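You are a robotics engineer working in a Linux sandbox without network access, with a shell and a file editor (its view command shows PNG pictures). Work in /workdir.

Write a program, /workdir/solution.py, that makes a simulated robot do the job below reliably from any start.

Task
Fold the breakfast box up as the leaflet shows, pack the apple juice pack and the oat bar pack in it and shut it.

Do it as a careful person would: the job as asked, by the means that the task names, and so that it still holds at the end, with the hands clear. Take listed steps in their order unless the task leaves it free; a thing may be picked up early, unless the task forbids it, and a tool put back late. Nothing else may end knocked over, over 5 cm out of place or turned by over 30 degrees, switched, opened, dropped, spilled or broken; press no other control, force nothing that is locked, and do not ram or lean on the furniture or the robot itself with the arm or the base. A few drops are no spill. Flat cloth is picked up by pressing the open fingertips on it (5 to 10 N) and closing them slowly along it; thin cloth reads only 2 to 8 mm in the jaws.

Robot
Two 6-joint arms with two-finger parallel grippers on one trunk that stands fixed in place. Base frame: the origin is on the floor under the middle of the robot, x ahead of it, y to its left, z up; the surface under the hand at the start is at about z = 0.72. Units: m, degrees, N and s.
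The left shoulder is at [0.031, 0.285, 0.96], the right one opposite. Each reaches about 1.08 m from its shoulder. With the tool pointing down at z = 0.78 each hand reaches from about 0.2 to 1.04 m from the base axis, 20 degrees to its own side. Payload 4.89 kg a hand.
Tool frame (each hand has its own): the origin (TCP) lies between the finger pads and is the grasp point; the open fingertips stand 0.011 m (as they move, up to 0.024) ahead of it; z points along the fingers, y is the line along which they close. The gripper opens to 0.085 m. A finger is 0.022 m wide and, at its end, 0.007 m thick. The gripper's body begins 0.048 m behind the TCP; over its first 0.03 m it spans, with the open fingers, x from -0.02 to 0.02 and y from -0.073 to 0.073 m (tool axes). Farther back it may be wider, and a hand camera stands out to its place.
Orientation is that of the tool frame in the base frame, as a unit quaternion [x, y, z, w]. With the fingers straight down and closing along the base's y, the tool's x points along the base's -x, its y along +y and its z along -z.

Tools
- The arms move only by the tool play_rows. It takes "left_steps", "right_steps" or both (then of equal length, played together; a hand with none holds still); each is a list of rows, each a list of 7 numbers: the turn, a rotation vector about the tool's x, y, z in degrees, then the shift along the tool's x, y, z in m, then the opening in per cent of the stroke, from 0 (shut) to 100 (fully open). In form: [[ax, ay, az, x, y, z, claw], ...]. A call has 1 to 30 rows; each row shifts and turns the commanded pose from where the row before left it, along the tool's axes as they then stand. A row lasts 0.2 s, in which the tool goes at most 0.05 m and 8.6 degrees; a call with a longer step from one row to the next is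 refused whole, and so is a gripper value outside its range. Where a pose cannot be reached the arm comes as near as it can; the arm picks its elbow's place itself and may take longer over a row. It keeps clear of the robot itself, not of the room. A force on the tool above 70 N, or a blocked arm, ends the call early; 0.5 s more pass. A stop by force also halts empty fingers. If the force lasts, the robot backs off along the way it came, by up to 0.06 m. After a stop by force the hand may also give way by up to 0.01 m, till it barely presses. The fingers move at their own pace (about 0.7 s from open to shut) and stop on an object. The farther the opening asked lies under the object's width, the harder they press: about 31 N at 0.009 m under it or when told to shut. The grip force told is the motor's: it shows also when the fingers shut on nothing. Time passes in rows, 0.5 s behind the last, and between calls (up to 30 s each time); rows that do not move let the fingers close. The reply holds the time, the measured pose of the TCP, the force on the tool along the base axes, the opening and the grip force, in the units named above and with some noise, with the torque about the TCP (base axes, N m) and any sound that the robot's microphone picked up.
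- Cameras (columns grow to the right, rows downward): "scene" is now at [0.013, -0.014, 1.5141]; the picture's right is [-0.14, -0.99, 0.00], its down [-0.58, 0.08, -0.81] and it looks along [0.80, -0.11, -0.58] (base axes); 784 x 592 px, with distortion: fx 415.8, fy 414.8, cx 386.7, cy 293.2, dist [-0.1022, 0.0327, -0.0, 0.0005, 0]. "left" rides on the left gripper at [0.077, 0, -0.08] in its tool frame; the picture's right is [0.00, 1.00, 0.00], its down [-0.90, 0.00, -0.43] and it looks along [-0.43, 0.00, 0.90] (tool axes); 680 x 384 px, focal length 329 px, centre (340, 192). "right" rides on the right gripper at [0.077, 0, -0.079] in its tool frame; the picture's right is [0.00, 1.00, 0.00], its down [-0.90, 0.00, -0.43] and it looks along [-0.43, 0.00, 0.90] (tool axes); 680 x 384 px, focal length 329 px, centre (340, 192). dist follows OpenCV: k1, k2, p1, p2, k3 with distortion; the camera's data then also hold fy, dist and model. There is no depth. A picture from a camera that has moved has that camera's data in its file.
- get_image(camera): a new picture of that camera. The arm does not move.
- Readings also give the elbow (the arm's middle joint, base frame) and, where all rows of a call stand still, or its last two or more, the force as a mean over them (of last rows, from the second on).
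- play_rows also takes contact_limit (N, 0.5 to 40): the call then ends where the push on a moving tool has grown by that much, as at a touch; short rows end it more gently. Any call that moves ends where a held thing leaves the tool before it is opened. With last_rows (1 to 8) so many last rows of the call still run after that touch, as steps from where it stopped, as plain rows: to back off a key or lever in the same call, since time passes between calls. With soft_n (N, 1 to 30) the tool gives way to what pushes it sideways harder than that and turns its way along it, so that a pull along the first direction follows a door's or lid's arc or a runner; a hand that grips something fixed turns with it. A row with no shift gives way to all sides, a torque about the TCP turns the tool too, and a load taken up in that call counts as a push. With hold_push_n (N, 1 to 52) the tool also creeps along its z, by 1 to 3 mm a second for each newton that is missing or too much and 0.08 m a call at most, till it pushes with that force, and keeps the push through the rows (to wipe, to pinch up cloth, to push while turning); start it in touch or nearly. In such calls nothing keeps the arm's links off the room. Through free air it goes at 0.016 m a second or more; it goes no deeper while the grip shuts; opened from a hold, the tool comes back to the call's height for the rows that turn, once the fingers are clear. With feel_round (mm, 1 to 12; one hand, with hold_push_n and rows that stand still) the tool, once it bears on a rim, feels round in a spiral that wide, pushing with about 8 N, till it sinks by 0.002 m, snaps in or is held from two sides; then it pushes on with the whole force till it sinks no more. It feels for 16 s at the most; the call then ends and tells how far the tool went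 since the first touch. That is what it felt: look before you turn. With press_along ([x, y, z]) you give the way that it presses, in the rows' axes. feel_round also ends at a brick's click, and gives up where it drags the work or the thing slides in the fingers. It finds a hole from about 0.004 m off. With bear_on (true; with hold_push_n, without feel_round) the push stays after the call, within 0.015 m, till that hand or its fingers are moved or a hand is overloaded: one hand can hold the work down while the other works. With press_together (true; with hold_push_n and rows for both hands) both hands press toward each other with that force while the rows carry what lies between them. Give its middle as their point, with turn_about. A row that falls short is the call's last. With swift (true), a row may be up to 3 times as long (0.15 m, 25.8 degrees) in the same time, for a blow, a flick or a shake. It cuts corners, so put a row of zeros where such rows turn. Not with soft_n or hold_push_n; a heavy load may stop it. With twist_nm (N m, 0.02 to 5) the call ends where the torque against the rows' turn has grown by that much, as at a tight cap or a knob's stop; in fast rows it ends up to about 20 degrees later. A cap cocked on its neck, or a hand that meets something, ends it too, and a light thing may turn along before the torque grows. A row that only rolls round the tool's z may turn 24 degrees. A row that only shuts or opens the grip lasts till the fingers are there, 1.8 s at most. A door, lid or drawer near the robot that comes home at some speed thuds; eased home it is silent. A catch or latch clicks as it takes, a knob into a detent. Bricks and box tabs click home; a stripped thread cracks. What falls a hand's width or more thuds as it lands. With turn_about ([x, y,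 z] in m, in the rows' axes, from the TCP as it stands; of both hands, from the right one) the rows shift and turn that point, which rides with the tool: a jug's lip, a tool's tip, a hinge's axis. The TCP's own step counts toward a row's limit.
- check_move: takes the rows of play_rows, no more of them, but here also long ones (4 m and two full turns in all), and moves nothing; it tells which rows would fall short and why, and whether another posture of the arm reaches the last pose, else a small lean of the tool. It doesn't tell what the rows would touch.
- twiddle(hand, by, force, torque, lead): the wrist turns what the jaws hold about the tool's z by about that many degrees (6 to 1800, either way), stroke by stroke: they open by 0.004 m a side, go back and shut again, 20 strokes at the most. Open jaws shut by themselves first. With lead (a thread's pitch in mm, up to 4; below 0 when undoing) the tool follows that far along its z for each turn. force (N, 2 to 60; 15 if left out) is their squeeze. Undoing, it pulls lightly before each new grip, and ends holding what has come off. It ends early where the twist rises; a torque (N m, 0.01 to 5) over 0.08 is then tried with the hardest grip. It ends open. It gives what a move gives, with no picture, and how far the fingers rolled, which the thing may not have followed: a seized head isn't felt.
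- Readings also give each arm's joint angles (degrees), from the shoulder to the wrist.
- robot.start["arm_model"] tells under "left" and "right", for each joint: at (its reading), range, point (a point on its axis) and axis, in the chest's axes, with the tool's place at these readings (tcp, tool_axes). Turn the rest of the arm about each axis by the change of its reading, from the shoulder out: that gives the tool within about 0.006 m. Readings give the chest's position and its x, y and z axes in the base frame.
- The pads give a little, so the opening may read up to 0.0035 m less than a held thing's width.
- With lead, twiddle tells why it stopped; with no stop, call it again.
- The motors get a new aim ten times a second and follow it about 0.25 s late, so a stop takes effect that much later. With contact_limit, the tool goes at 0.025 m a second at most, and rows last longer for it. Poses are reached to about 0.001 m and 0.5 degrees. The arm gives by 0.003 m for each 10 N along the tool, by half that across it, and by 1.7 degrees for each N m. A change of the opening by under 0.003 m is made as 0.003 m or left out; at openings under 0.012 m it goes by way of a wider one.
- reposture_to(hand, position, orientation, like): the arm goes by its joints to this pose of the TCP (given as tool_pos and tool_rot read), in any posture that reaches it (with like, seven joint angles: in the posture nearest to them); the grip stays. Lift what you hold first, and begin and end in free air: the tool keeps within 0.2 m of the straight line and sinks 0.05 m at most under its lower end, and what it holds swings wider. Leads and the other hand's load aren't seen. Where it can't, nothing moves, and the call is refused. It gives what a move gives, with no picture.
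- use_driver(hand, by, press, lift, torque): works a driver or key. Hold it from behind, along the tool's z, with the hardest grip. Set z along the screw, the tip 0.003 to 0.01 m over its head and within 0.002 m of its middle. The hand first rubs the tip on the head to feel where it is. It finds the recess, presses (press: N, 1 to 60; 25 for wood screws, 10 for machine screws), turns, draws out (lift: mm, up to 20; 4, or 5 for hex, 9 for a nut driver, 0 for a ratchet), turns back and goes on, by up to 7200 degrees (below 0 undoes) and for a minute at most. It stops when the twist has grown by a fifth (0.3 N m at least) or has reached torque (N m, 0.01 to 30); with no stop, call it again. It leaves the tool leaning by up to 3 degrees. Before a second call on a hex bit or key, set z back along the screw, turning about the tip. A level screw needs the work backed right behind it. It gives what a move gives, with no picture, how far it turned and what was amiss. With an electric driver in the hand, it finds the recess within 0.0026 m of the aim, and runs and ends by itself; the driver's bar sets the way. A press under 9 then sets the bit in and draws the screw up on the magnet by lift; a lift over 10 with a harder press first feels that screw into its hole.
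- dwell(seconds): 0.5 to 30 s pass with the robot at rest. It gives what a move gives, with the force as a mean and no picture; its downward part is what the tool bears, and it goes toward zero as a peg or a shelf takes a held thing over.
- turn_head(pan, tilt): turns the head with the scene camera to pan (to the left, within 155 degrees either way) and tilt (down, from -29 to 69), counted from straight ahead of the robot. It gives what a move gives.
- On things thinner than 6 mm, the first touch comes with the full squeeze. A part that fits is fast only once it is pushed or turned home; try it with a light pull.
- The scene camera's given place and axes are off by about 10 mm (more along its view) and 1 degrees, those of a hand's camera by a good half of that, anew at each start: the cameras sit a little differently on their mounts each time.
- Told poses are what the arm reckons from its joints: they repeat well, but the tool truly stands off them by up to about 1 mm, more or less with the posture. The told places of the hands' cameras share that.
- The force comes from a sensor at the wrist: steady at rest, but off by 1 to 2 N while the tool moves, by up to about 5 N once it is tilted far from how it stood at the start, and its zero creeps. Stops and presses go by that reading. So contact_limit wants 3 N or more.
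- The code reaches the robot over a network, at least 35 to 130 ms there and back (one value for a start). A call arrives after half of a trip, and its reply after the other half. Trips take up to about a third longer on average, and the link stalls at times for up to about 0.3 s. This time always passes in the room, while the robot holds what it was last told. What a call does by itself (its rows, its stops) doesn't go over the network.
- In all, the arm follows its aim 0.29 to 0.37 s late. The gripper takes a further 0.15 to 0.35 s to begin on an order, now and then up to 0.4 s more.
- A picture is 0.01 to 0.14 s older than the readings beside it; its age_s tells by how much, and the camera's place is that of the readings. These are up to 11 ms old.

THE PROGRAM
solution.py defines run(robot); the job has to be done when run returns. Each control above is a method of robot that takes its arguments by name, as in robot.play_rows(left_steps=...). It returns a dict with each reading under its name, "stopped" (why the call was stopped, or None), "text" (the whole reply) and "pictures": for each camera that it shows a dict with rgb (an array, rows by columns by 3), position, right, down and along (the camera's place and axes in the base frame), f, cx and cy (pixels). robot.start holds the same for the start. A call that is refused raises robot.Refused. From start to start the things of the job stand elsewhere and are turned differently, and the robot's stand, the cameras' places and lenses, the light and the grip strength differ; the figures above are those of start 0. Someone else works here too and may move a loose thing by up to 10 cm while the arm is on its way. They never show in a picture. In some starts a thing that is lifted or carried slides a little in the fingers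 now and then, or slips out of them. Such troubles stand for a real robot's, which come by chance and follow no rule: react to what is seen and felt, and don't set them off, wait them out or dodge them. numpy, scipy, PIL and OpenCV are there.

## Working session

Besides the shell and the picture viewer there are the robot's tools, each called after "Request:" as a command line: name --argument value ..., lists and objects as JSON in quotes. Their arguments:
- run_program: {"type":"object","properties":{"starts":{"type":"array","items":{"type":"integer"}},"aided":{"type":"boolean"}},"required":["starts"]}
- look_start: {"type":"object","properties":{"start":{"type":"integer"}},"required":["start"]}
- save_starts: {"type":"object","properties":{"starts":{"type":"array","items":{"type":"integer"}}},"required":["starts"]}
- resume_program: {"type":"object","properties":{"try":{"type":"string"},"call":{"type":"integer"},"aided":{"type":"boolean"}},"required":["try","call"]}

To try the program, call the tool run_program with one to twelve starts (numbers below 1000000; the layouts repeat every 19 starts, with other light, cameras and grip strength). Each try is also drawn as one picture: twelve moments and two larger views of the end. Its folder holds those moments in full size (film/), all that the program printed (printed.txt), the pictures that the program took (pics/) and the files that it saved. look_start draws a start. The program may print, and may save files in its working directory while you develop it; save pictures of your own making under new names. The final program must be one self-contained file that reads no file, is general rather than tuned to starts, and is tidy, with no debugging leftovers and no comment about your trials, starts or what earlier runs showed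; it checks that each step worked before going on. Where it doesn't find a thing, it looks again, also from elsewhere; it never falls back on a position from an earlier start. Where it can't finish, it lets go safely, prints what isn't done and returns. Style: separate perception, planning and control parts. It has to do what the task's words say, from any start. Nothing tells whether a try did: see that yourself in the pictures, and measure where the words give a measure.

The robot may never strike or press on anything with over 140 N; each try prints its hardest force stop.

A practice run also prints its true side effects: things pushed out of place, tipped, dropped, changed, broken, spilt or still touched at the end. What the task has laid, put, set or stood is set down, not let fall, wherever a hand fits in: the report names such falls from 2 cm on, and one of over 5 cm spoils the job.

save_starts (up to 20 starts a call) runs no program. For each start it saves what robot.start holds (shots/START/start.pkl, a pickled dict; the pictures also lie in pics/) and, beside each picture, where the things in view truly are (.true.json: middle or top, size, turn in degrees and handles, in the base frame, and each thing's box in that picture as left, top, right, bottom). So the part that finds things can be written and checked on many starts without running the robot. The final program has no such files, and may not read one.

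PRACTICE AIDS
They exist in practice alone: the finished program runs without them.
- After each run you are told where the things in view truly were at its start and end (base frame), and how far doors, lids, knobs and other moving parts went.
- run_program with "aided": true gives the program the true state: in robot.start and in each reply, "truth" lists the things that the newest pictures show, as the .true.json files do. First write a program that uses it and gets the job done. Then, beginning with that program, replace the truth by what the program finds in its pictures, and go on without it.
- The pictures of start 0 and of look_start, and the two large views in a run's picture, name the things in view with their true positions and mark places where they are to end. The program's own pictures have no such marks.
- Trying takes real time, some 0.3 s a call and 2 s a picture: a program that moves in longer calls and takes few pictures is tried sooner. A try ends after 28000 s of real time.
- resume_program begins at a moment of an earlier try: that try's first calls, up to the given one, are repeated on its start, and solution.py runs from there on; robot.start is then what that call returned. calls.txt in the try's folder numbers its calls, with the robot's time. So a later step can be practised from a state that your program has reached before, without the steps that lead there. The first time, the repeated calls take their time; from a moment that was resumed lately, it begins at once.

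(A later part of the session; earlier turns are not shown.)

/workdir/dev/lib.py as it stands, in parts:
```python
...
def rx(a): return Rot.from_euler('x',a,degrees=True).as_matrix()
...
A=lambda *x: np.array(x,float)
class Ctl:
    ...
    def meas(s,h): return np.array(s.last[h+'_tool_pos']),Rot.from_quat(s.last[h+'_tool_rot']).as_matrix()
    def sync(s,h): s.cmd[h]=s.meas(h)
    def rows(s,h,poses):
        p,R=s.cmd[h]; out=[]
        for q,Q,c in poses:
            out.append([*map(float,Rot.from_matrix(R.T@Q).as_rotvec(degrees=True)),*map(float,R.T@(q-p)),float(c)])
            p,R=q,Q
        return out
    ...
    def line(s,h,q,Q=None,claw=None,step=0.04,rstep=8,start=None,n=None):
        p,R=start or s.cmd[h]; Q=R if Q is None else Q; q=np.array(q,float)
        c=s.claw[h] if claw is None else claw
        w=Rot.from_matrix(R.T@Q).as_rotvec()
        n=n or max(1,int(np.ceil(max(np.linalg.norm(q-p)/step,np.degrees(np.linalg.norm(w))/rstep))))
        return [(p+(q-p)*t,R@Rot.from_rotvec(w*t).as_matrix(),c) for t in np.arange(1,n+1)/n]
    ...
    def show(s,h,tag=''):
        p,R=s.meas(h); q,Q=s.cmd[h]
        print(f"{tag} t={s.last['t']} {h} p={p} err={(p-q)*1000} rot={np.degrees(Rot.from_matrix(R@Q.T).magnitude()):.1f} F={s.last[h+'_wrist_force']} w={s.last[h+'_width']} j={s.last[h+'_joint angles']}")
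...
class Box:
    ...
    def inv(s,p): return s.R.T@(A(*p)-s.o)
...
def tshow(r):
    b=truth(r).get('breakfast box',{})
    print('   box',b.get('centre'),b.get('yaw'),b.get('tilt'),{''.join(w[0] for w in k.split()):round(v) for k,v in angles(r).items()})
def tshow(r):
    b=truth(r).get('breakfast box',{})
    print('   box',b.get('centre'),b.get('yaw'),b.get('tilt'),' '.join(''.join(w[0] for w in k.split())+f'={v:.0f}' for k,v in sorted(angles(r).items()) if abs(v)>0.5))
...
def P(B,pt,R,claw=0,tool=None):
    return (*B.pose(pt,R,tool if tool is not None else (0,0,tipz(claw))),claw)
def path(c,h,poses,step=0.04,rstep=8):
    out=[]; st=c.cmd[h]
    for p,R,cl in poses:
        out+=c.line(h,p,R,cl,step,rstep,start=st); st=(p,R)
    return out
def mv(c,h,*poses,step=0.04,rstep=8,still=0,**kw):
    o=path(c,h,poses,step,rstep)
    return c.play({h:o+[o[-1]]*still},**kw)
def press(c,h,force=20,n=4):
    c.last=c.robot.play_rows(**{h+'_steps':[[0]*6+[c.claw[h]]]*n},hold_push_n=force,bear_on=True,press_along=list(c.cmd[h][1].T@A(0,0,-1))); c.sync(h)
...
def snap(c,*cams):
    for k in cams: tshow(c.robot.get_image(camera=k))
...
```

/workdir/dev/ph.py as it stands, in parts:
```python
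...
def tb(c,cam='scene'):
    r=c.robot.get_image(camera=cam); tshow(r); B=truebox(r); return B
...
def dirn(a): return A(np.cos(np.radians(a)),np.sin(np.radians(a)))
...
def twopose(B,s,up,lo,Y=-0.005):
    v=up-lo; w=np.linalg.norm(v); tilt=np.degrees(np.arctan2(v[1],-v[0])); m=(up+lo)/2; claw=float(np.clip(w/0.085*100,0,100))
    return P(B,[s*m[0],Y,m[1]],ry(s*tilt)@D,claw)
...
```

View /workdir/tmp/leaf.png

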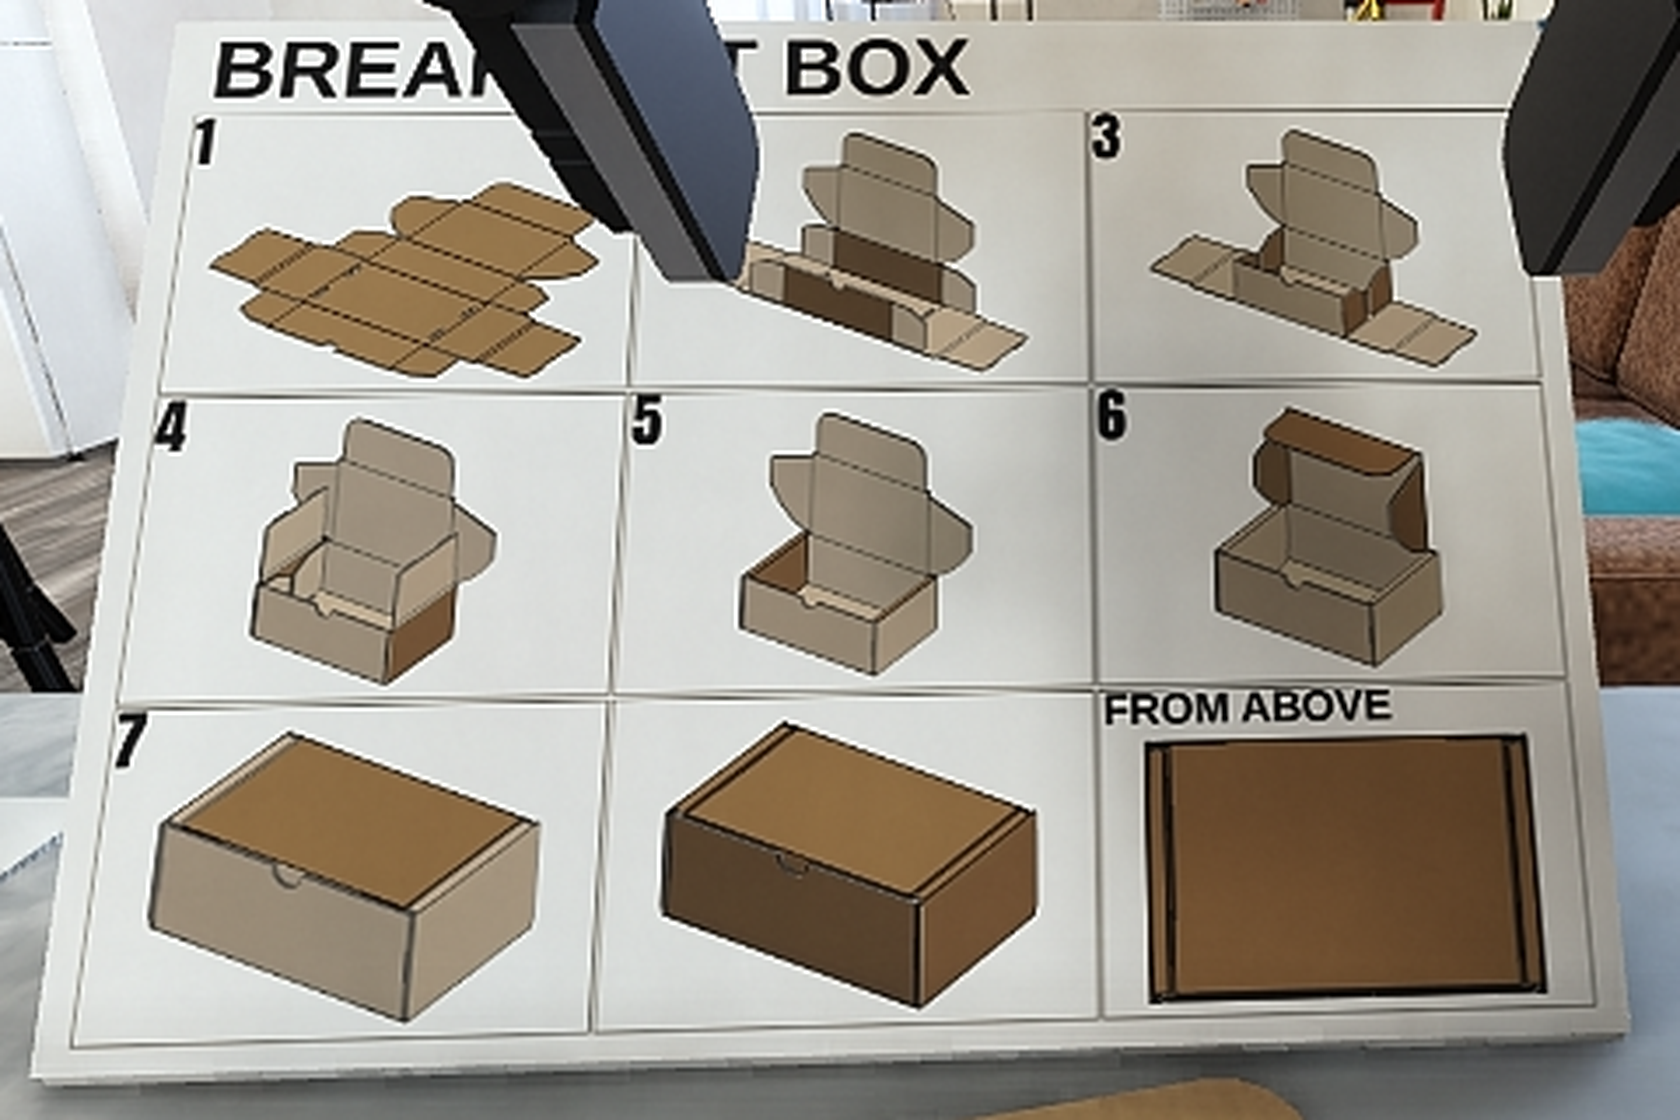

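```bash
cd /workdir; cat runs/033_start17/printed.txt; ls runs/033_start17 runs/033_start17/pics; cat dev/model.py; cat dev/mont.py; cat dev/t1.py
```

```text
   box [0.483, 0.0, 0.721] -88.0 0 bw=82 fw=86 lfe=-37 l=-32 rbe=88 rfe=89 riw=6 row=85 rwt=6
  STOP stopped in row 16 (right hand): the held thing left the tool; the commanded pose is now the measured one
 t=153.2 r p=[ 0.4833 -0.088   0.8033] e=[0. 0. 0.] r=0.0 F=[1.4, 1.2, 3.4] w=0.0405
   box [0.483, 0.0, 0.721] -88.0 0 bw=82 fw=85 lfe=-37 l=-32 rbe=94 rfe=97 riw=11 row=91 rwt=74
 t=155.3 r p=[ 0.4832 -0.0827  0.795 ] e=[ 0.3 -0.2 -0.1] r=0.4 F=[0.0, 0.1, 3.8] w=0.036
   box [0.483, 0.0, 0.721] -88.0 0 bw=83 fw=85 lfe=-37 l=-32 rbe=93 rfe=90 riw=36 row=90 rwt=82
 t=158.0 r p=[ 0.4827 -0.081   0.7825] e=[-0.1 -0.1 -1. ] r=0.1 F=[-1.3, -0.5, 0.7] w=0.0293
   box [0.483, 0.0, 0.721] -88.0 0 bw=84 fw=85 lfe=-37 l=-32 rbe=90 rfe=89 riw=65 row=89 rwt=84
 t=159.3 r p=[ 0.4832 -0.0843  0.7762] e=[0.3 0.  2.4] r=0.4 F=[-1.6, -1.5, 9.2] w=0.0205
   box [0.483, 0.0, 0.721] -88.0 0 bw=84 fw=85 lfe=-37 l=-32 rbe=92 rfe=90 riw=75 row=90 rwt=89
 t=161.0 r p=[ 0.4836 -0.0859  0.7759] e=[0.6 1.1 6.2] r=0.5 F=[-3.5, -0.4, 15.8] w=0.0195
   box [0.484, 0.0, 0.721] -88.0 0 bw=84 fw=85 lfe=-37 l=-32 rbe=89 rfe=89 riw=77 row=89 rwt=88
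   box [0.484, 0.0, 0.721] -88.0 0 bw=84 fw=85 lfe=-37 l=-32 rbe=89 rfe=89 riw=77 row=89 rwt=88
 t=163.7 r p=[ 0.4837 -0.0867  0.7758] e=[0.6 2.9 8.1] r=0.8 F=[-4.7, 4.1, 20.6] w=0.018
   box [0.484, 0.0, 0.721] -88.0 0 bw=84 fw=85 lfe=-37 l=-32 rbe=89 rfe=89 riw=84 row=89 rwt=84
 t=165.8 r p=[ 0.4837 -0.0868  0.7758] e=[ 0.6  2.8 14.1] r=0.7 F=[-8.9, 2.2, 39.0] w=0.018
   box [0.484, 0.0, 0.721] -88.0 0 bw=84 fw=85 lfe=-37 l=-32 rbe=89 rfe=89 riw=85 row=89 rwt=83
   box [0.484, 0.0, 0.721] -88.0 0 bw=84 fw=85 lfe=-37 l=-32 rbe=83 rfe=87 riw=58 row=51 rwt=50
   box [0.484, 0.0, 0.721] -88.0 0 bw=84 fw=85 lfe=-37 l=-32 rbe=83 rfe=87 riw=58 row=51 rwt=50
runs/033_start17:
calls.txt
film
film.png
pics
printed.txt
solution.py

runs/033_start17/pics:
112_scene.json
112_scene.png
119_right.json
119_right.png
125_scene.json
125_scene.png
126_right.json
126_right.png
import numpy as np, pickle, cv2
from scipy.spatial.transform import Rotation as Rot
from lib import *
S17=pickle.load(open('/workdir/shots/17/start.pkl','rb'))
AM=S17['arm_model']; CH=A(0,0,0.96)
def fk(h,q):
    m=AM[h]; R=np.eye(3); t=np.zeros(3); pts=[]; axs=[]
    for i in range(7):
        p=A(*m['point'][i]); a=A(*m['axis'][i])
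        pts.append(R@p+t+CH); axs.append(R@a)
        if i==2: continue
        Q=Rot.from_rotvec(a/np.linalg.norm(a)*np.radians(q[i]-m['at'][i])).as_matrix()
        t=t+R@(p-Q@p); R=R@Q
    return R@A(*m['tcp'])+t+CH, R@np.array(m['tool_axes']).T, np.array(pts), np.array(axs)
def ik(h,p,R,q):
    q=np.array(q,float); rng=np.array(AM[h]['range'])
    for it in range(60):
        P,Q,pts,axs=fk(h,q)
        e=np.r_[p-P,0.3*Rot.from_matrix(R@Q.T).as_rotvec()]
        if np.linalg.norm(e)<1e-4: break
        J=np.vstack([np.cross(axs,P-pts).T,0.3*axs.T])
        d=J.T@np.linalg.solve(J@J.T+1e-4*np.eye(6),e)
        d*=min(1,0.2/np.abs(d).max())
        q=np.clip(q+np.degrees(d),rng[:,0],rng[:,1])
    return q,np.linalg.norm(e)
def mir(P): return [(-x,y) for x,y in P][::-1]
EAR=[(90,62),(140,62),(144,65.5),(144,109.5),(119,123.3),(90,125.3)]
WING=[(82,130),(92,131.5),(102,135),(112,142),(122,152),(133,167),(142.5,181),(142.5,214),(82,235)]
rect=lambda a,b,c,d:[(a,c),(b,c),(b,d),(a,d)]
PAN={'floor':(None,None,None,rect(-93.2,93.2,-59,59)),
 'fw':('floor',(0,-59),(-1,0),rect(-90,90,-127.3,-59)),
 'bw':('floor',(0,59),(1,0),rect(-90,90,59,128)),
 'l':('bw',(0,128),(1,0),rect(-82,82,128,242.5)),
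 'tf':('l',(0,242.5),(1,0),[(-78,242.5),(78,242.5),(78,290),(66,304),(-66,304),(-78,290)])}
for s,n in ((1,'r'),(-1,'l')):
    m=(lambda P:P) if s>0 else mir
    PAN[n+'fe']=('fw',(89.9*s,0),(0,-s),m([(x,-y) for x,y in EAR]))
    PAN[n+'be']=('bw',(89.9*s,0),(0,-s),m(EAR))
    PAN[n+'ow']=('floor',(93.2*s,0),(0,-s),m(rect(93.2,162.3,-60.2,60.2)))
    PAN[n+'wt']=(n+'ow',(162.3*s,0),(0,-s),m(rect(162.3,169.1,-57,57)))
    PAN[n+'iw']=(n+'wt',(169.1*s,0),(0,-s),m([(169.1,-56.5),(234,-53),(234,53),(169.1,56.5)]))
    PAN[n+'lw']=('l',(82*s,0),(0,-s),m(WING))
def frames(ang):
    F={}
    for k,(par,piv,ax,_) in PAN.items():
        if par is None: F[k]=(np.eye(3),A(0,0,0.0015)); continue
        R,t=F[par]; Q=Rot.from_rotvec(A(*ax,0)*np.radians(ang.get(k,0))).as_matrix(); p=A(*piv,0)/1000
        F[k]=(R@Q,t+R@(p-Q@p))
    return F
def cbox(x,y,z,d=3):
    g=[np.linspace(a,b,max(2,int(abs(b-a)/d)+1)) for a,b in (x,y,z)]
    P=np.stack(np.meshgrid(*g,indexing='ij'),-1); m=np.ones(P.shape[:3],bool); m[1:-1,1:-1,1:-1]=False
    return P[m]
def tip(claw): w=claw/100; return 0.0237-0.013*w**2.5
def cyl(c,a,r,l0,l1,d=10):
    a=A(*a); u=np.cross(a,[0.3,0.5,0.8]); u/=np.linalg.norm(u); v=np.cross(a,u)
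    th=np.linspace(0,2*np.pi,int(6.3*r/d)); L=np.linspace(l0,l1,int(abs(l1-l0)/d)+2)
    return (A(*c)+L[:,None,None]*a+r*(np.cos(th)[:,None]*u+np.sin(th)[:,None]*v)).reshape(-1,3)
def gripper(claw):
    w=85*claw/100/2; T=tip(claw)*1000; out=62+11*claw/100; P={}
    for s,n in ((1,'+'),(-1,'-')):
        P['pad'+n]=cbox((-11,11),(s*w,s*(w+6.5)),(T-37.5,T),2)
        P['fing'+n]=cbox((-9,9),(s*(w+6.5),s*(w+13)),(T-45,T-6.5))
        L=[]
        for t in np.linspace(0,1,12):
            z=(T-43)*(1-t)-65*t; y=(w+15)*(1-t)+out*t; yi=(w+1)*(1-t)+10*t
            xx=13.5 if z>-35 else 17.5 if z>-60 else 20
            L.append(cbox((-xx,xx),(s*yi,s*y),(z,z-0.1),5))
        P['link'+n]=np.vstack(L)
    P['palm']=np.vstack([cbox((-20,20),(-out,out),(-85,-65),6),cbox((-20,20),(-35,35),(-103,-50),6),cyl((0,0,0),(0,0,1),37.5,-200,-103)])
    P['cam']=np.vstack([cbox((65,98),(-16,16),(-117,-85),6),cbox((37,65),(-12,12),(-125,-110),6),cbox((-55,-35),(-18,18),(-122,-85),6)])
    P['wrist']=cyl((0,0,0),(0,0,1),42,-300,-200)
    return {k:v/1000 for k,v in P.items()}
def pdist(P,poly):
    a=np.array(poly,float)/1000; b=np.roll(a,-1,0); d=b-a; q=P[:,None,:2]-a
    t=np.clip((q*d).sum(-1)/(d*d).sum(-1),0,1); D=np.linalg.norm(q-t[...,None]*d,axis=-1).min(1)
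    cr=d[:,0]*q[...,1]-d[:,1]*q[...,0]; ins=(cr>=0).all(1)|(cr<=0).all(1)
    return np.hypot(np.where(ins,0,D),np.maximum(abs(P[:,2])-0.0015,0))
def clear(ang,p,R,claw,lim=8,edge=-0.038):
    F=frames(ang); out=[]
    for g,P in gripper(claw).items():
        W=P@R.T+p
        for k,(Q,t) in F.items():
            d=pdist((W-t)@Q,PAN[k][3]).min()*1000
            if d<lim: out.append((round(d),g,k))
        d=np.hypot(np.maximum(W[:,2],0),np.maximum(edge-W[:,1],0)).min()*1000
        if d<lim: out.append((round(d),g,'table'))
    return ' '.join(f'{g}/{k}:{d}' for d,g,k in sorted(out))
def draw(ang,hands,views=((0,0),(90,0),(0,90),(35,30)),sc=900,size=400,c=(0.03,0.04,0.09)):
    F=frames(ang); ims=[]
    for az,el in views:
        V=rx(el)@rz(-az); im=np.full((size,size,3),255,np.uint8); items=[]
        pr=lambda P:((np.atleast_2d(P)-c)@V.T)
        px=lambda P:np.c_[size/2+P[:,0]*sc,size/2-P[:,2]*sc].astype(np.int32)
        cv2.polylines(im,[px(pr(np.array([(-.3,-.038,0),(.3,-.038,0),(.3,.35,0),(-.3,.35,0)])))],True,(150,150,150))
        for k,(Q,t) in F.items():
            P=pr(np.c_[np.array(PAN[k][3])/1000,np.zeros(len(PAN[k][3]))]@Q.T+t); o=im.copy()
            cv2.fillPoly(o,[px(P)],(120,180,220)); im=cv2.addWeighted(im,.7,o,.3,0); cv2.polylines(im,[px(P)],True,(0,60,120))
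        for (p,R,claw),col in zip(hands,((200,0,0),(0,0,200))):
            for u,v in px(pr(np.vstack(list(gripper(claw).values()))@R.T+p)):
                if 0<=u<size and 0<=v<size: im[v,u]=col
        ims.append(im)
    return np.hstack(ims)
def at(pt,R,claw=0,tool=None):
    return A(*pt)-R@A(*(tool if tool is not None else (0,0,tip(claw)))),R,claw
def reach(h,poses,B,q=None):
    q=AM[h]['at'] if q is None else q; p0,R0,_,_=fk(h,q); res=[]
    for p,R,_ in poses:
        p=B.o+B.R@p; R=B.R@R; w=Rot.from_matrix(R0.T@R).as_rotvec(); n=int(np.linalg.norm(w)/0.2+np.linalg.norm(p-p0)/0.08)+1; worst=0
        for t in np.arange(1,n+1)/n:
            q,e=ik(h,p0+(p-p0)*t,R0@Rot.from_rotvec(w*t).as_matrix(),q); worst=max(worst,e)
        p0,R0=p,R; res.append((q.copy(),worst))
    return res
if __name__=='__main__':
    print(AM['left']['point'],AM['left']['range'])
    s=pickle.load(open('/workdir/shots/13/start.pkl','rb'))
    for h in ('left','right'):
        p,R,pts,ax=fk(h,s[h+'_joint angles']); print(p,s[h+'_tool_pos'],R.round(2).tolist(),pts[3],s[h+'_elbow'])
    q,e=ik('right',A(0.885,-0.0036,0.8236),rz(-90)@ori([0,0,-1],[0,-1,0]),AM['right']['at']); print(q,e)
from scipy.spatial import cKDTree
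def hh(a,b):
    X=np.vstack(list(gripper(a[2]).values()))@a[1].T+a[0]; Y=np.vstack(list(gripper(b[2]).values()))@b[1].T+b[0]
    return round(cKDTree(X).query(Y)[0].min()*1000)
def review(items,B=Box((0.487,0),-90),pic=True,**kw):
    ims=[]
    for ang,L,R in items:
        print(ang,'\n   L',clear(ang,*L,lim=6),'\n   R',clear(ang,*R,lim=6),'| hh',hh(L,R))
        if pic: ims.append(draw(ang,[L,R],**kw))
    for k,h in ((1,'left'),(2,'right')):
        for x in (0.487,0.60):
            r=reach(h,[i[k] for i in items],Box((x,0),-90))
            print(h,x,' '.join(('!' if e>1e-3 else '')+str(q[[0,1,3,4,5,6]].round().astype(int).tolist()).replace(' ','') for q,e in r))
    if pic: cv2.imwrite('/workdir/tmp/a.png',np.vstack(ims))
import sys,glob,os
from PIL import Image, ImageDraw
run=sys.argv[1]
run=sorted(glob.glob(f'/workdir/runs/{run}*'))[-1]
fs=sorted(f for f in glob.glob(run+'/pics/*.png') if not os.path.basename(f).startswith('000'))
sel=sys.argv[2] if len(sys.argv)>2 else ':'
fs=eval(f'fs[{sel}]') if ':' in sel else [fs[int(i)] for i in sel.split(',')]
cols=int(sys.argv[3]) if len(sys.argv)>3 else 2
crop=eval(sys.argv[4]) if len(sys.argv)>4 else (242,200,542,370)
ims=[]
for f in fs:
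    im=Image.open(f).convert('RGB')
    if 'scene' in f: im=im.crop(crop).resize((680,384),Image.LANCZOS)
    else: im=im.rotate(180)
    ImageDraw.Draw(im).text((4,4),os.path.basename(f),fill=(255,255,0))
    ims.append(im)
rows=(len(ims)+cols-1)//cols
W=Image.new('RGB',(680*cols,384*rows))
for i,im in enumerate(ims): W.paste(im,((i%cols)*680,(i//cols)*384))
W.save('/workdir/tmp/a.png'); print([os.path.basename(f) for f in fs])
from model import *
from ph import *
I=Box((0,0),0); I.o=A(0,0,0)
L=P(I,[-0.02,0,0.003],D,60); g={'bw':86,'l':-33,'fw':90}
items=[({**g,'rfe':max(p,-40)},L,earpose(I,1,-1,p)) for p in (-55,-30,45,148)]+[({**g,'rfe':87,'rbe':max(p,-40)},L,earpose(I,1,1,p)) for p in (-55,-30,0,20,45,148)]
review(items,pic=False)
```

```bash
cd /workdir; python dev/mont.py 033 : 2 "(232,200,552,380)"; python - <<'E'
import json
d=json.load(open('/workdir/shots/17/pics/000_scene.true.json'))
print(json.dumps(d,indent=0)[:6000].replace('\n',' '))
E
```

```text
['112_scene.png', '119_right.png', '125_scene.png', '126_right.png']
{ "time_s": 0.0, "things": [ { "name": "breakfast box", "centre": [ 0.597, 0.054, 0.721 ], "size": [ 0.186, 0.118, 0.003 ], "yaw": -90.0, "tilt": 0, "foot_top_z": [ 0.72, 0.723 ], "box": [ 355, 306, 424, 344 ] }, { "name": "apple juice pack", "centre": [ 0.688, 0.334, 0.736 ], "size": [ 0.088, 0.047, 0.032 ], "yaw": 81.0, "tilt": 0, "foot_top_z": [ 0.72, 0.752 ], "box": [ 284, 282, 318, 304 ] }, { "name": "breakfast box inside", "top": [ 0.601, 0.054, 0.723 ], "size": [ 0.142, 0.091 ], "yaw": -90.0 }, { "name": "oat bar pack", "centre": [ 0.837, -0.156, 0.729 ], "size": [ 0.104, 0.038, 0.018 ], "yaw": 22.0, "tilt": 0, "foot_top_z": [ 0.72, 0.738 ], "box": [ 449, 254, 473, 281 ] }, { "name": "green hopper", "centre": [ 0.64, 0.515, 0.767 ], "size":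 [ 0.056, 0.056, 0.095 ], "yaw": -83.0, "tilt": 0, "foot_top_z": [ 0.72, 0.815 ], "box": [ 218, 276, 250, 312 ] }, { "name": "breakfast box right inner wall", "centre": [ 0.596, -0.149, 0.721 ], "handles": [ [ 0.596, -0.175, 0.721 ] ], "moves": "turns", "axis": [ -1.0, 0.01, 0.0 ], "pivot": [ 0.596, -0.115, 0.721 ], "now": 0.0, "shut_open": [ 90.0, 0.0 ], "box": [ 450, 312, 478, 345 ] }, { "name": "breakfast box right wall top", "centre": [ 0.596, -0.112, 0.721 ], "moves": "turns", "axis": [ -1.0, 0.01, 0.0 ], "pivot": [ 0.596, -0.108, 0.721 ], "now": 0.0, "shut_open": [ 90.0, 0.0 ], "box": [ 448, 312, 452, 344 ] }, { "name": "hopper lid", "centre": [ 0.535, 0.5, 0.733 ], "size": [ 0.056, 0.056, 0.026 ], "yaw": -80.0, "tilt": 0, "foot_top_z": [ 0.72, 0.745 ], "box": [ 220, 323, 244, 341 ] }, { "name": "breakfast box left inner wall", "centre": [ 0.598, 0.257, 0.721 ], "handles": [ [ 0.598, 0.283, 0.721 ] ], "moves": "turns", "axis": [ 1.0, -0.01, 0.0 ], "pivot": [ 0.598, 0.223, 0.721 ], "now": 0.0, "shut_open": [ 90.0, 0.0 ], "box": [ 305, 306, 335, 337 ] }, { "name": "breakfast box right outer wall", "centre": [ 0.596, -0.074, 0.721 ], "moves": "turns", "axis": [ -1.0, 0.01, 0.0 ], "pivot": [ 0.596, -0.039, 0.721 ], "now": -0.0, "shut_open": [ 90.0, 0.0 ], "box": [ 424, 309, 450, 345 ] }, { "name": "chute", "centre": [ 0.63, 0.62, 0.762 ], "size": [ 0.056, 0.056, 0.084 ], "yaw": -85.0, "tilt": 0, "foot_top_z": [ 0.72, 0.804 ], "box": [ 184, 280, 216, 310 ] }, { "name": "breakfast box left wall top", "centre": [ 0.598, 0.22, 0.721 ], "moves": "turns", "axis": [ 1.0, -0.01, 0.0 ], "pivot": [ 0.598, 0.216, 0.721 ], "now": 0.0, "shut_open": [ 90.0, 0.0 ], "box": [ 328, 306, 337, 337 ] }, { "name": "breakfast box right back ear", "centre": [ 0.688, -0.063, 0.721 ], "handles":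 [ [ 0.684, -0.083, 0.721 ] ], "moves": "turns", "axis": [ -1.0, 0.01, 0.0 ], "pivot": [ 0.691, -0.036, 0.721 ], "now": 0.0, "shut_open": [ 90.0, 0.0 ], "box": [ 423, 292, 442, 310 ] }, { "name": "breakfast box right front ear", "centre": [ 0.504, -0.062, 0.721 ], "handles": [ [ 0.508, -0.082, 0.721 ] ], "moves": "turns", "axis": [ -1.0, 0.01, 0.0 ], "pivot": [ 0.502, -0.035, 0.721 ], "now": -0.0, "shut_open": [ 90.0, 0.0 ], "box": [ 422, 344, 443, 366 ] }, { "name": "paddle wheel", "centre": [ 0.531, 0.603, 0.738 ], "size": [ 0.04, 0.036, 0.078 ], "yaw": 8.0, "tilt": 90, "foot_top_z": [ 0.72, 0.756 ], "box": [ 183, 321, 210, 335 ] }, { "name": "breakfast box left outer wall", "centre": [ 0.598, 0.182, 0.721 ], "moves": "turns", "axis": [ 1.0, -0.01, 0.0 ], "pivot": [ 0.598, 0.147, 0.721 ], "now": -0.0, "shut_open": [ 90.0, 0.0 ], "box": [ 330, 305, 361, 340 ] } ] }
```

View /workdir/tmp/a.png

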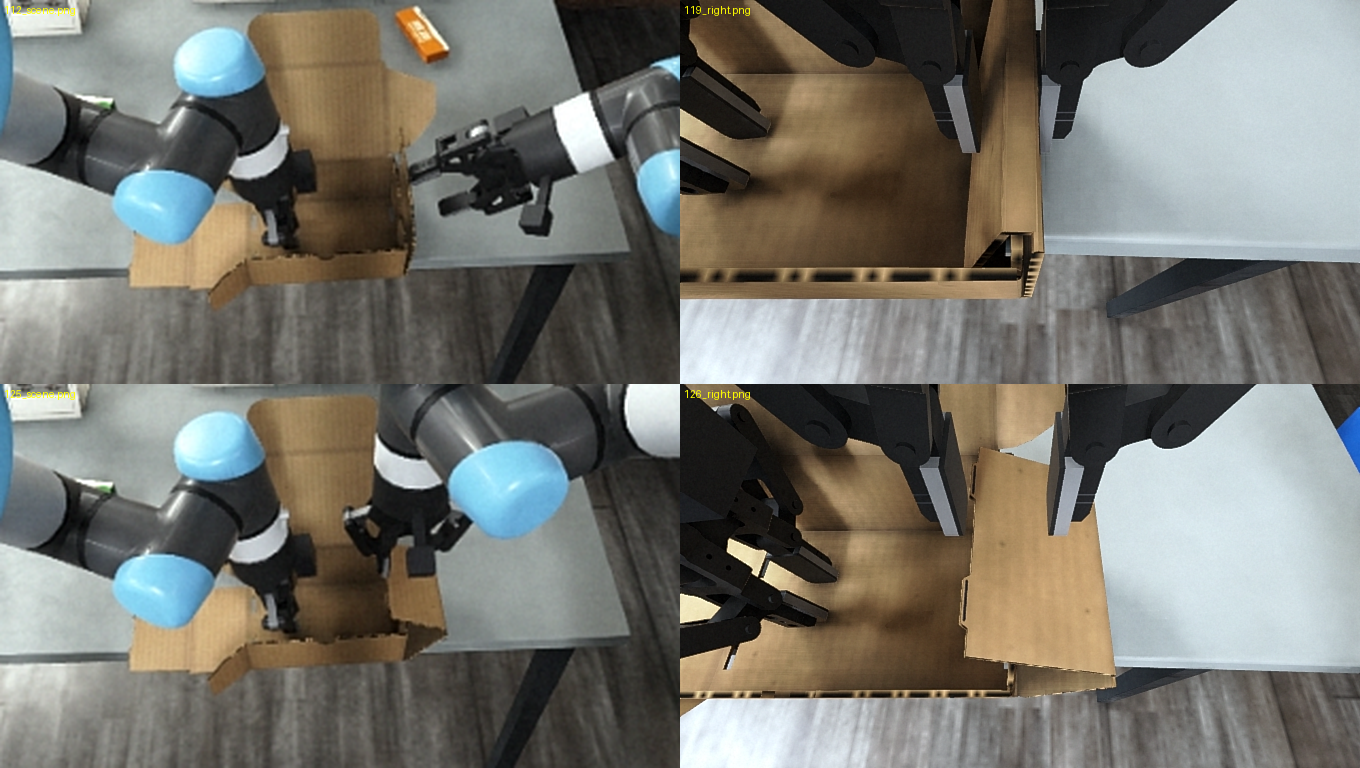

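```bash
cd /workdir; cat >> dev/lib.py <<'E'
import re
def _play2(s,paths,**kw):
    n=max(len(v) for v in paths.values())
    paths={h:v+[v[-1]]*(n-len(v)) for h,v in paths.items()}
    while n:
        m=min(n,30)
        s.last=s.robot.play_rows(**{h+'_steps':s.rows(h,v[:m]) for h,v in paths.items()},**kw)
        for h,v in paths.items():
            q,Q,c=v[m-1]; s.cmd[h]=(q,Q); s.claw[h]=c
        for l in s.last['text'].split('\n'):
            if l.split(':')[0] not in s.last and not l.startswith('stopped'): print('  NOTE',l)
        for k in s.last:
            if 'sound' in k or 'hear' in k: print('  SOUND',k,s.last[k])
        st=s.last['stopped']
        if st and 'held thing left' in st:
            m=int(re.search(r'row (\d+)',st).group(1))-1; print('  (left tool)')
            for h in paths: s.sync(h)
            lead={h:s.line(h,v[m][0],v[m][1],v[m][2],step=0.02,rstep=6) for h,v in paths.items()}; k=max(map(len,lead.values()))
            paths={h:s.line(h,v[m][0],v[m][1],v[m][2],n=k)+v[m+1:] for h,v in paths.items()}
            n=len(next(iter(paths.values()))); continue
        if st:
            ('as much as was asked' in st) or print('  STOP',st[:140])
            for h in paths: s.sync(h)
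            return False
        if 'short' in s.last['text']:
            print('  SHORT',[l[:200] for l in s.last['text'].split('\n') if 'short' in l])
            for h in paths: s.sync(h)
            return False
        paths={h:v[m:] for h,v in paths.items()}; n-=m
    return True
Ctl.play=_play2
E
cat >> dev/ph.py <<'E'

def rollpose(B,s,be,out=0.0945,Y=-0.003,r=0.048):
    h2=A(0.0932,0.0706)+0.0068*dirn(90+be*0.42); up=h2+r*dirn(90+be)-0.0015*dirn(180+be)
    if be<45: return twopose(B,s,up,up-0.072*dirn(180-58),Y)
    lo=A(out,np.interp(be,[45,70,90,120,145],[0.05,0.045,0.042,0.036,0.0335]))
    if be>145: lo[1]=up[1]
    return twopose(B,s,up,lo,Y)
def pinchpose(B,s,w,z,out=0.0945,Y=-0.003): return twopose(B,s,A(out-w,z),A(out,z),Y)
E
cat > solution.py <<'E'
import sys,os,time,pickle
sys.path.insert(0,'/workdir/dev')
from ph import *
def run(robot):
    c=Ctl(robot); c.claw['left']=25; B=tb(c); h='right'; s=1
    for bes in ((10,20,30,45,52,60,68,76,84,92),(100,108,114,120,126,132,138,144,150,156)):
        mv(c,h,*[rollpose(B,s,b) for b in bes],step=0.01); c.show(h); tshow(c.last)
    for w,z in ((0.022,0.029),(0.016,0.0295),(0.0105,0.031),(0.0105,0.027),(0.0105,0.023),(0.0105,0.019)):
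        mv(c,h,pinchpose(B,s,w,z),step=0.001,still=1); c.show(h); tshow(c.last)
    snap(c,'right')
    mv(c,h,pinchpose(B,s,0.025,0.019,0.101),still=3); tshow(c.last); mv(c,h,pinchpose(B,s,0.025,0.12,0.101)); snap(c,'scene','right')
E
```

```text
(no output)
```

Request:
resume_program --try "031_start17" --call 83 --aided true

```text
start 17: the program ran to its end; ended at 172 s after 15 calls; force stops 0; side effects: togo is still touched; picture: runs/034_start17/film.png
truly, at the start (base frame, m): breakfast box middle [0.597, 0.054, 0.721], turned -90.0 degrees; apple juice pack middle [0.688, 0.334, 0.736], turned 81.0 degrees; breakfast box inside top [0.601, 0.054, 0.723], turned -90.0 degrees; oat bar pack middle [0.837, -0.156, 0.729], turned 22.0 degrees; green hopper middle [0.64, 0.515, 0.767], turned -83.0 degrees; breakfast box right inner wall middle [0.596, -0.149, 0.721], turned to 0.0 degrees (shut 90.0, open 0.0); breakfast box right wall top middle [0.596, -0.112, 0.721], turned to 0.0 degrees (shut 90.0, open 0.0); hopper lid middle [0.535, 0.5, 0.733], turned -80.0 degrees; breakfast box left inner wall middle [0.598, 0.257, 0.721], turned to 0.0 degrees (shut 90.0, open 0.0); breakfast box right outer wall middle [0.596, -0.074, 0.721], turned to -0.0 degrees (shut 90.0, open 0.0); chute middle [0.63, 0.62, 0.762], turned -85.0 degrees; breakfast box left wall top middle [0.598, 0.22, 0.721], turned to 0.0 degrees (shut 90.0, open 0.0); breakfast box right back ear middle [0.688, -0.063, 0.721], turned to 0.0 degrees (shut 90.0, open 0.0); breakfast box right front ear middle [0.504, -0.062, 0.721], turned to -0.0 degrees (shut 90.0, open 0.0); paddle wheel middle [0.531, 0.603, 0.738], turned 8.0 degrees; breakfast box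 left outer wall middle [0.598, 0.182, 0.721], turned to -0.0 degrees (shut 90.0, open 0.0)
truly, at the end (base frame, m): breakfast box middle [0.484, 0.001, 0.721], turned -88.0 degrees; apple juice pack middle [0.688, 0.334, 0.736], turned 81.0 degrees; breakfast box inside top [0.488, 0.001, 0.723], turned -88.0 degrees; breakfast box right inner wall middle [0.487, -0.104, 0.795], turned to 66.8 degrees (shut 90.0, open 0.0); breakfast box back wall middle [0.547, 0.003, 0.756], turned to 82.8 degrees (shut 90.0, open 0.0); breakfast box front wall middle [0.422, -0.001, 0.756], turned to 86.1 degrees (shut 90.0, open 0.0); breakfast box left outer wall middle [0.48, 0.129, 0.722], turned to 0.0 degrees (shut 90.0, open 0.0); breakfast box right wall top middle [0.488, -0.136, 0.779], turned to 39.7 degrees (shut 90.0, open 0.0); breakfast box left back ear middle [0.56, 0.113, 0.752], turned to -39.3 degrees (shut 90.0, open 0.0); breakfast box left front ear middle [0.403, 0.109, 0.753], turned to -36.9 degrees (shut 90.0, open 0.0); breakfast box right front ear middle [0.452, -0.092, 0.756], turned to 86.8 degrees (shut 90.0, open 0.0); breakfast box right lid wing middle [0.591, -0.104, 0.835], turned to 0.0 degrees (shut 90.0, open 0.0); breakfast box right outer wall middle [0.487, -0.114, 0.749], turned to 51.3 degrees (shut 90.0, open 0.0); breakfast box left wall top middle [0.479, 0.166, 0.722], turned to 0.1 degrees (shut 90.0, open 0.0); breakfast box lid middle [0.587, 0.004, 0.835], turned to -31.7 degrees (shut 90.0, open 0.0); breakfast box left lid wing middle [0.584, 0.111, 0.835], turned to 0.0 degrees (shut 90.0, open 0.0)
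truly, parts that move: breakfast box right inner wall turns from 90 (shut) to 0 (open) degrees: 0 at the start, 0 to 112.8 on the way, 66.8 at the end; breakfast box right wall top turns from 90 (shut) to 0 (open) degrees: 0 at the start, 0 to 71 on the way, 39.7 at the end; breakfast box left inner wall turns from 90 (shut) to 0 (open) degrees: 0 at the start, 0 to 0 on the way, -0 at the end; breakfast box right outer wall turns from 90 (shut) to 0 (open) degrees: -0 at the start, -0 to 90.4 on the way, 51.3 at the end; breakfast box left wall top turns from 90 (shut) to 0 (open) degrees: 0 at the start, 0 to 0.1 on the way, 0.1 at the end; breakfast box right back ear turns from 90 (shut) to 0 (open) degrees: 0 at the start, 0 to 90.3 on the way, 83.4 at the end; breakfast box right front ear turns from 90 (shut) to 0 (open) degrees: -0 at the start, -0 to 90.6 on the way, 86.8 at the end; breakfast box left outer wall turns from 90 (shut) to 0 (open) degrees: -0 at the start, -0 to -0 on the way, 0 at the end
   box [0.483, 0.0, 0.721] -88.0 0 bw=82 fw=86 lbe=-39 lfe=-37 rbe=88 rfe=89 riw=6 row=85 rwt=6
 t=151.8 r p=[ 0.4834 -0.0772  0.7945] e=[ 0.7 -0.1  1.1] r=0.5 F=[1.9, 0.8, 3.1] w=0.0633
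   box [0.483, 0.0, 0.721] -88.0 0 bw=82 fw=86 lbe=-39 lfe=-37 rbe=90 rfe=90 riw=22 row=90 rwt=65
 t=155.2 r p=[ 0.4832 -0.0804  0.7729] e=[ 0.4 -0.  -0.1] r=0.6 F=[-0.9, -1.2, 1.3] w=0.0293
   box [0.483, 0.0, 0.721] -88.0 0 bw=83 fw=86 lbe=-39 lfe=-37 rbe=90 rfe=90 riw=84 row=90 rwt=71
 t=157.3 r p=[ 0.483  -0.0843  0.773 ] e=[ 0.1 -0.7  0.7] r=0.4 F=[0.4, -5.2, 2.7] w=0.0208
   box [0.483, 0.0, 0.721] -88.0 0 bw=83 fw=86 lbe=-39 lfe=-37 rbe=90 rfe=91 riw=94 row=90 rwt=71
 t=159.4 r p=[ 0.4833 -0.0855  0.7729] e=[ 0.3  1.1 -0.1] r=0.3 F=[1.2, -1.9, 1.6] w=0.0168
   box [0.484, 0.001, 0.721] -88.0 0 bw=83 fw=86 lbe=-39 lfe=-37 rbe=90 rfe=90 riw=103 row=90 rwt=67
 t=161.6 r p=[ 0.483  -0.0891  0.7735] e=[-0.1  0.2 -1.1] r=0.2 F=[0.6, -0.6, -1.9] w=0.0095
   box [0.484, 0.001, 0.721] -88.0 0 bw=83 fw=86 lbe=-39 lfe=-37 rbe=90 rfe=90 riw=112 row=90 rwt=67
  (left tool)
 t=164.5 r p=[ 0.4829 -0.0894  0.7708] e=[-0.2 -0.1  0.2] r=0.3 F=[0.6, 1.7, -0.3] w=0.0112
   box [0.484, 0.001, 0.721] -88.0 0 bw=83 fw=86 lbe=-39 lfe=-37 rbe=90 rfe=90 riw=112 row=90 rwt=67
 t=166.4 r p=[ 0.4832 -0.0892  0.767 ] e=[0.1 0.1 0.4] r=0.3 F=[0.7, 0.9, 0.8] w=0.0112
   box [0.484, 0.001, 0.721] -88.0 0 bw=83 fw=86 lbe=-39 lfe=-37 rbe=90 rfe=90 riw=112 row=90 rwt=66
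 t=168.4 r p=[ 0.4831 -0.0894  0.7629] e=[-0.  -0.1  0.3] r=0.3 F=[1.3, 1.1, 0.4] w=0.0112
   box [0.484, 0.001, 0.721] -88.0 0 bw=83 fw=86 lbe=-39 lfe=-37 rbe=90 rfe=90 riw=113 row=90 rwt=66
   box [0.484, 0.001, 0.721] -88.0 0 bw=83 fw=86 lbe=-39 lfe=-37 rbe=90 rfe=90 riw=113 row=90 rwt=66
   box [0.484, 0.001, 0.721] -88.0 0 bw=83 fw=86 lbe=-39 lfe=-37 rbe=89 rfe=90 riw=106 row=89 rwt=64
   box [0.484, 0.001, 0.721] -88.0 0 bw=83 fw=86 lbe=-39 lfe=-37 l=-32 rfe=87 riw=67 row=51 rwt=40
   box [0.484, 0.001, 0.721] -88.0 0 bw=83 fw=86 lbe=-39 lfe=-37 l=-32 rfe=87 riw=67 row=51 rwt=40
```

```bash
cd /workdir; cat runs/034_start17/calls.txt | tail -16 | cut -c1-150; cat >> dev/ph.py <<'E'
def pinchpose(B,s,w,z,out=0.0945,Y=-0.003,lean=0):
    return P(B,[s*(out-w/2),Y,z],rx(lean)@D,w/0.085*100)
E
cat > solution.py <<'E'
import sys,os,time,pickle
sys.path.insert(0,'/workdir/dev')
from ph import *
def run(robot):
    c=Ctl(robot); c.claw['left']=25; B=tb(c); h='right'; s=1
    mv(c,h,pinchpose(B,s,0.013,0.031,Y=0.015,lean=24),step=0.004,rstep=4); c.show(h); tshow(c.last)
    mv(c,h,pinchpose(B,s,0.013,0.0105,Y=0.015,lean=24),step=0.002,contact_limit=6); c.show(h); tshow(c.last); print(B.inv(c.meas(h)[0]))
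    snap(c,'right')
    press(c,h,14); c.show(h); tshow(c.last); print(B.inv(c.meas(h)[0]))
    p,R=c.cmd[h]; p=p+B.R@A(0.002,0,-0.003)
    mv(c,h,(p,R,8),still=3); c.show(h); tshow(c.last); print(B.inv(c.meas(h)[0]))
    mv(c,h,(p,R,16),still=3); c.show(h); tshow(c.last); print(B.inv(c.meas(h)[0]))
    mv(c,h,(p,R,30),still=3); c.show(h); tshow(c.last); print(B.inv(c.meas(h)[0]))
    mv(c,h,(p+[0,0,0.1],R,30)); snap(c,'scene','right')
E
```

```text
83 148.5 s play_rows
84 148.6 s get_image
85 151.8 s play_rows
86 155.2 s play_rows
87 157.3 s play_rows
88 159.4 s play_rows
89 161.6 s play_rows
90 163.0 s play_rows
91 164.5 s play_rows
92 166.4 s play_rows
93 168.4 s play_rows
94 168.5 s get_image
95 170.5 s play_rows
96 171.9 s play_rows
97 172.0 s get_image
98 172.2 s get_image
```

Request:
resume_program --try "034_start17" --call 88 --aided true

```text
start 17: the program ran to its end; ended at 176 s after 12 calls; force stops 0; side effects: togo is still touched; picture: runs/035_start17/film.png
truly, at the start (base frame, m): breakfast box middle [0.597, 0.054, 0.721], turned -90.0 degrees; apple juice pack middle [0.688, 0.334, 0.736], turned 81.0 degrees; breakfast box inside top [0.601, 0.054, 0.723], turned -90.0 degrees; oat bar pack middle [0.837, -0.156, 0.729], turned 22.0 degrees; green hopper middle [0.64, 0.515, 0.767], turned -83.0 degrees; breakfast box right inner wall middle [0.596, -0.149, 0.721], turned to 0.0 degrees (shut 90.0, open 0.0); breakfast box right wall top middle [0.596, -0.112, 0.721], turned to 0.0 degrees (shut 90.0, open 0.0); hopper lid middle [0.535, 0.5, 0.733], turned -80.0 degrees; breakfast box left inner wall middle [0.598, 0.257, 0.721], turned to 0.0 degrees (shut 90.0, open 0.0); breakfast box right outer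 wall middle [0.596, -0.074, 0.721], turned to -0.0 degrees (shut 90.0, open 0.0); chute middle [0.63, 0.62, 0.762], turned -85.0 degrees; breakfast box left wall top middle [0.598, 0.22, 0.721], turned to 0.0 degrees (shut 90.0, open 0.0); breakfast box right back ear middle [0.688, -0.063, 0.721], turned to 0.0 degrees (shut 90.0, open 0.0); breakfast box right front ear middle [0.504, -0.062, 0.721], turned to -0.0 degrees (shut 90.0, open 0.0); paddle wheel middle [0.531, 0.603, 0.738], turned 8.0 degrees; breakfast box left outer wall middle [0.598, 0.182, 0.721], turned to -0.0 degrees (shut 90.0, open 0.0)
truly, at the end (base frame, m): breakfast box middle [0.484, 0.001, 0.721], turned -88.0 degrees; apple juice pack middle [0.688, 0.334, 0.736], turned 81.0 degrees; breakfast box inside top [0.488, 0.001, 0.723], turned -88.0 degrees; oat bar pack middle [0.837, -0.156, 0.729], turned 22.0 degrees; breakfast box right inner wall middle [0.488, -0.105, 0.796], turned to 64.8 degrees (shut 90.0, open 0.0); breakfast box back wall middle [0.548, 0.003, 0.756], turned to 82.8 degrees (shut 90.0, open 0.0); breakfast box front wall middle [0.423, -0.002, 0.756], turned to 86.1 degrees (shut 90.0, open 0.0); breakfast box right wall top middle [0.489, -0.136, 0.779], turned to 39.7 degrees (shut 90.0, open 0.0); breakfast box left outer wall middle [0.48, 0.129, 0.722], turned to 0.0 degrees (shut 90.0, open 0.0); breakfast box right front ear middle [0.453, -0.092, 0.756], turned to 86.8 degrees (shut 90.0, open 0.0); breakfast box right outer wall middle [0.489, -0.114, 0.749], turned to 51.2 degrees (shut 90.0, open 0.0); breakfast box left back ear middle [0.56, 0.114, 0.752], turned to -39.3 degrees (shut 90.0, open 0.0); breakfast box right lid wing middle [0.592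, -0.103, 0.835], turned to 0.0 degrees (shut 90.0, open 0.0); breakfast box left front ear middle [0.403, 0.109, 0.753], turned to -36.9 degrees (shut 90.0, open 0.0); breakfast box left wall top middle [0.478, 0.166, 0.722], turned to 0.1 degrees (shut 90.0, open 0.0); breakfast box lid middle [0.588, 0.004, 0.835], turned to -31.7 degrees (shut 90.0, open 0.0)
truly, parts that move: breakfast box right inner wall turns from 90 (shut) to 0 (open) degrees: 0 at the start, 0 to 110.5 on the way, 64.8 at the end; breakfast box right wall top turns from 90 (shut) to 0 (open) degrees: 0 at the start, 0 to 71 on the way, 39.7 at the end; breakfast box left inner wall turns from 90 (shut) to 0 (open) degrees: 0 at the start, 0 to 0 on the way, -0 at the end; breakfast box right outer wall turns from 90 (shut) to 0 (open) degrees: -0 at the start, -0 to 90.4 on the way, 51.2 at the end; breakfast box left wall top turns from 90 (shut) to 0 (open) degrees: 0 at the start, 0 to 0.1 on the way, 0.1 at the end; breakfast box right back ear turns from 90 (shut) to 0 (open) degrees: 0 at the start, 0 to 90.3 on the way, 89.5 at the end; breakfast box right front ear turns from 90 (shut) to 0 (open) degrees: -0 at the start, -0 to 90.6 on the way, 86.8 at the end; breakfast box left outer wall turns from 90 (shut) to 0 (open) degrees: -0 at the start, -0 to -0 on the way, 0 at the end
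   box [0.484, 0.001, 0.721] -88.0 0 bw=83 fw=86 lbe=-39 lfe=-37 l=-32 rfe=90 riw=103 row=90 rwt=67
  (left tool)
 t=162.8 r p=[ 0.491  -0.0871  0.7722] e=[-1.  -0.3 -0.3] r=0.6 F=[-1.9, -0.7, -0.3] w=0.0132
   box [0.484, 0.001, 0.721] -88.0 0 bw=83 fw=86 lbe=-39 lfe=-37 l=-32 rfe=90 riw=110 row=90 rwt=65
 t=165.8 r p=[ 0.4913 -0.0871  0.7545] e=[0. 0. 0.] r=0.0 F=[2.1, -0.3, 0.7] w=0.0132
   box [0.484, 0.001, 0.721] -88.0 0 bw=83 fw=86 lbe=-39 lfe=-37 l=-32 rfe=90 riw=107 row=90 rwt=69
[0.0883 0.0047 0.0345]
   box [0.484, 0.001, 0.721] -88.0 0 bw=83 fw=86 lbe=-39 lfe=-37 l=-32 rfe=90 riw=107 row=90 rwt=69
 t=167.5 r p=[ 0.491  -0.087   0.7539] e=[0. 0. 0.] r=0.0 F=[0.2, -2.4, 13.4] w=0.0132
   box [0.484, 0.001, 0.721] -88.0 0 bw=83 fw=86 lbe=-39 lfe=-37 l=-32 rfe=90 riw=107 row=90 rwt=70
[0.0882 0.0044 0.0339]
 t=169.0 r p=[ 0.4914 -0.0886  0.7536] e=[0.3 0.4 2.7] r=0.6 F=[-2.9, -3.0, 18.0] w=0.0095
   box [0.484, 0.001, 0.721] -88.0 0 bw=83 fw=86 lbe=-39 lfe=-37 l=-32 rfe=90 riw=110 row=90 rwt=70
[0.0898 0.0048 0.0336]
 t=171.8 r p=[ 0.4907 -0.0887  0.7543] e=[-0.4  0.3  3.4] r=0.7 F=[1.4, 0.2, 2.6] w=0.014
   box [0.484, 0.001, 0.721] -88.0 0 bw=83 fw=86 lbe=-39 lfe=-37 l=-32 rfe=90 riw=109 row=90 rwt=68
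[0.0899 0.0041 0.0343]
 t=173.7 r p=[ 0.4909 -0.0886  0.7543] e=[-0.2  0.4  3.4] r=0.5 F=[-1.9, -0.5, 3.2] w=0.026
   box [0.484, 0.001, 0.721] -88.0 0 bw=83 fw=86 lbe=-39 lfe=-37 l=-32 rfe=90 riw=104 row=90 rwt=68
[0.0898 0.0043 0.0343]
   box [0.484, 0.001, 0.721] -88.0 0 bw=83 fw=86 lbe=-39 lfe=-37 l=-32 rfe=87 riw=65 row=51 rwt=40
   box [0.484, 0.001, 0.721] -88.0 0 bw=83 fw=86 lbe=-39 lfe=-37 l=-32 rfe=87 riw=65 row=51 rwt=40
```

```bash
cd /workdir; python dev/mont.py 035 : 2 "(232,200,552,380)"; ls runs/035_start17/film; cat runs/035_start17/calls.txt | tail -14
```

```text
['119_scene.png', '123_right.png', '130_scene.png', '131_right.png']
00_147s.png
01_147s.png
02_155s.png
03_155s.png
04_160s.png
05_160s.png
06_169s.png
07_169s.png
08_176s.png
09_176s.png
10_176s.png
11_176s.png
87 157.3 s play_rows
88 159.4 s play_rows
89 159.6 s get_image
90 161.5 s play_rows
91 162.8 s play_rows
92 165.8 s play_rows
93 165.9 s get_image
94 167.5 s play_rows
95 169.0 s play_rows
96 171.8 s play_rows
97 173.7 s play_rows
98 175.8 s play_rows
99 175.9 s get_image
100 176.1 s get_image
```

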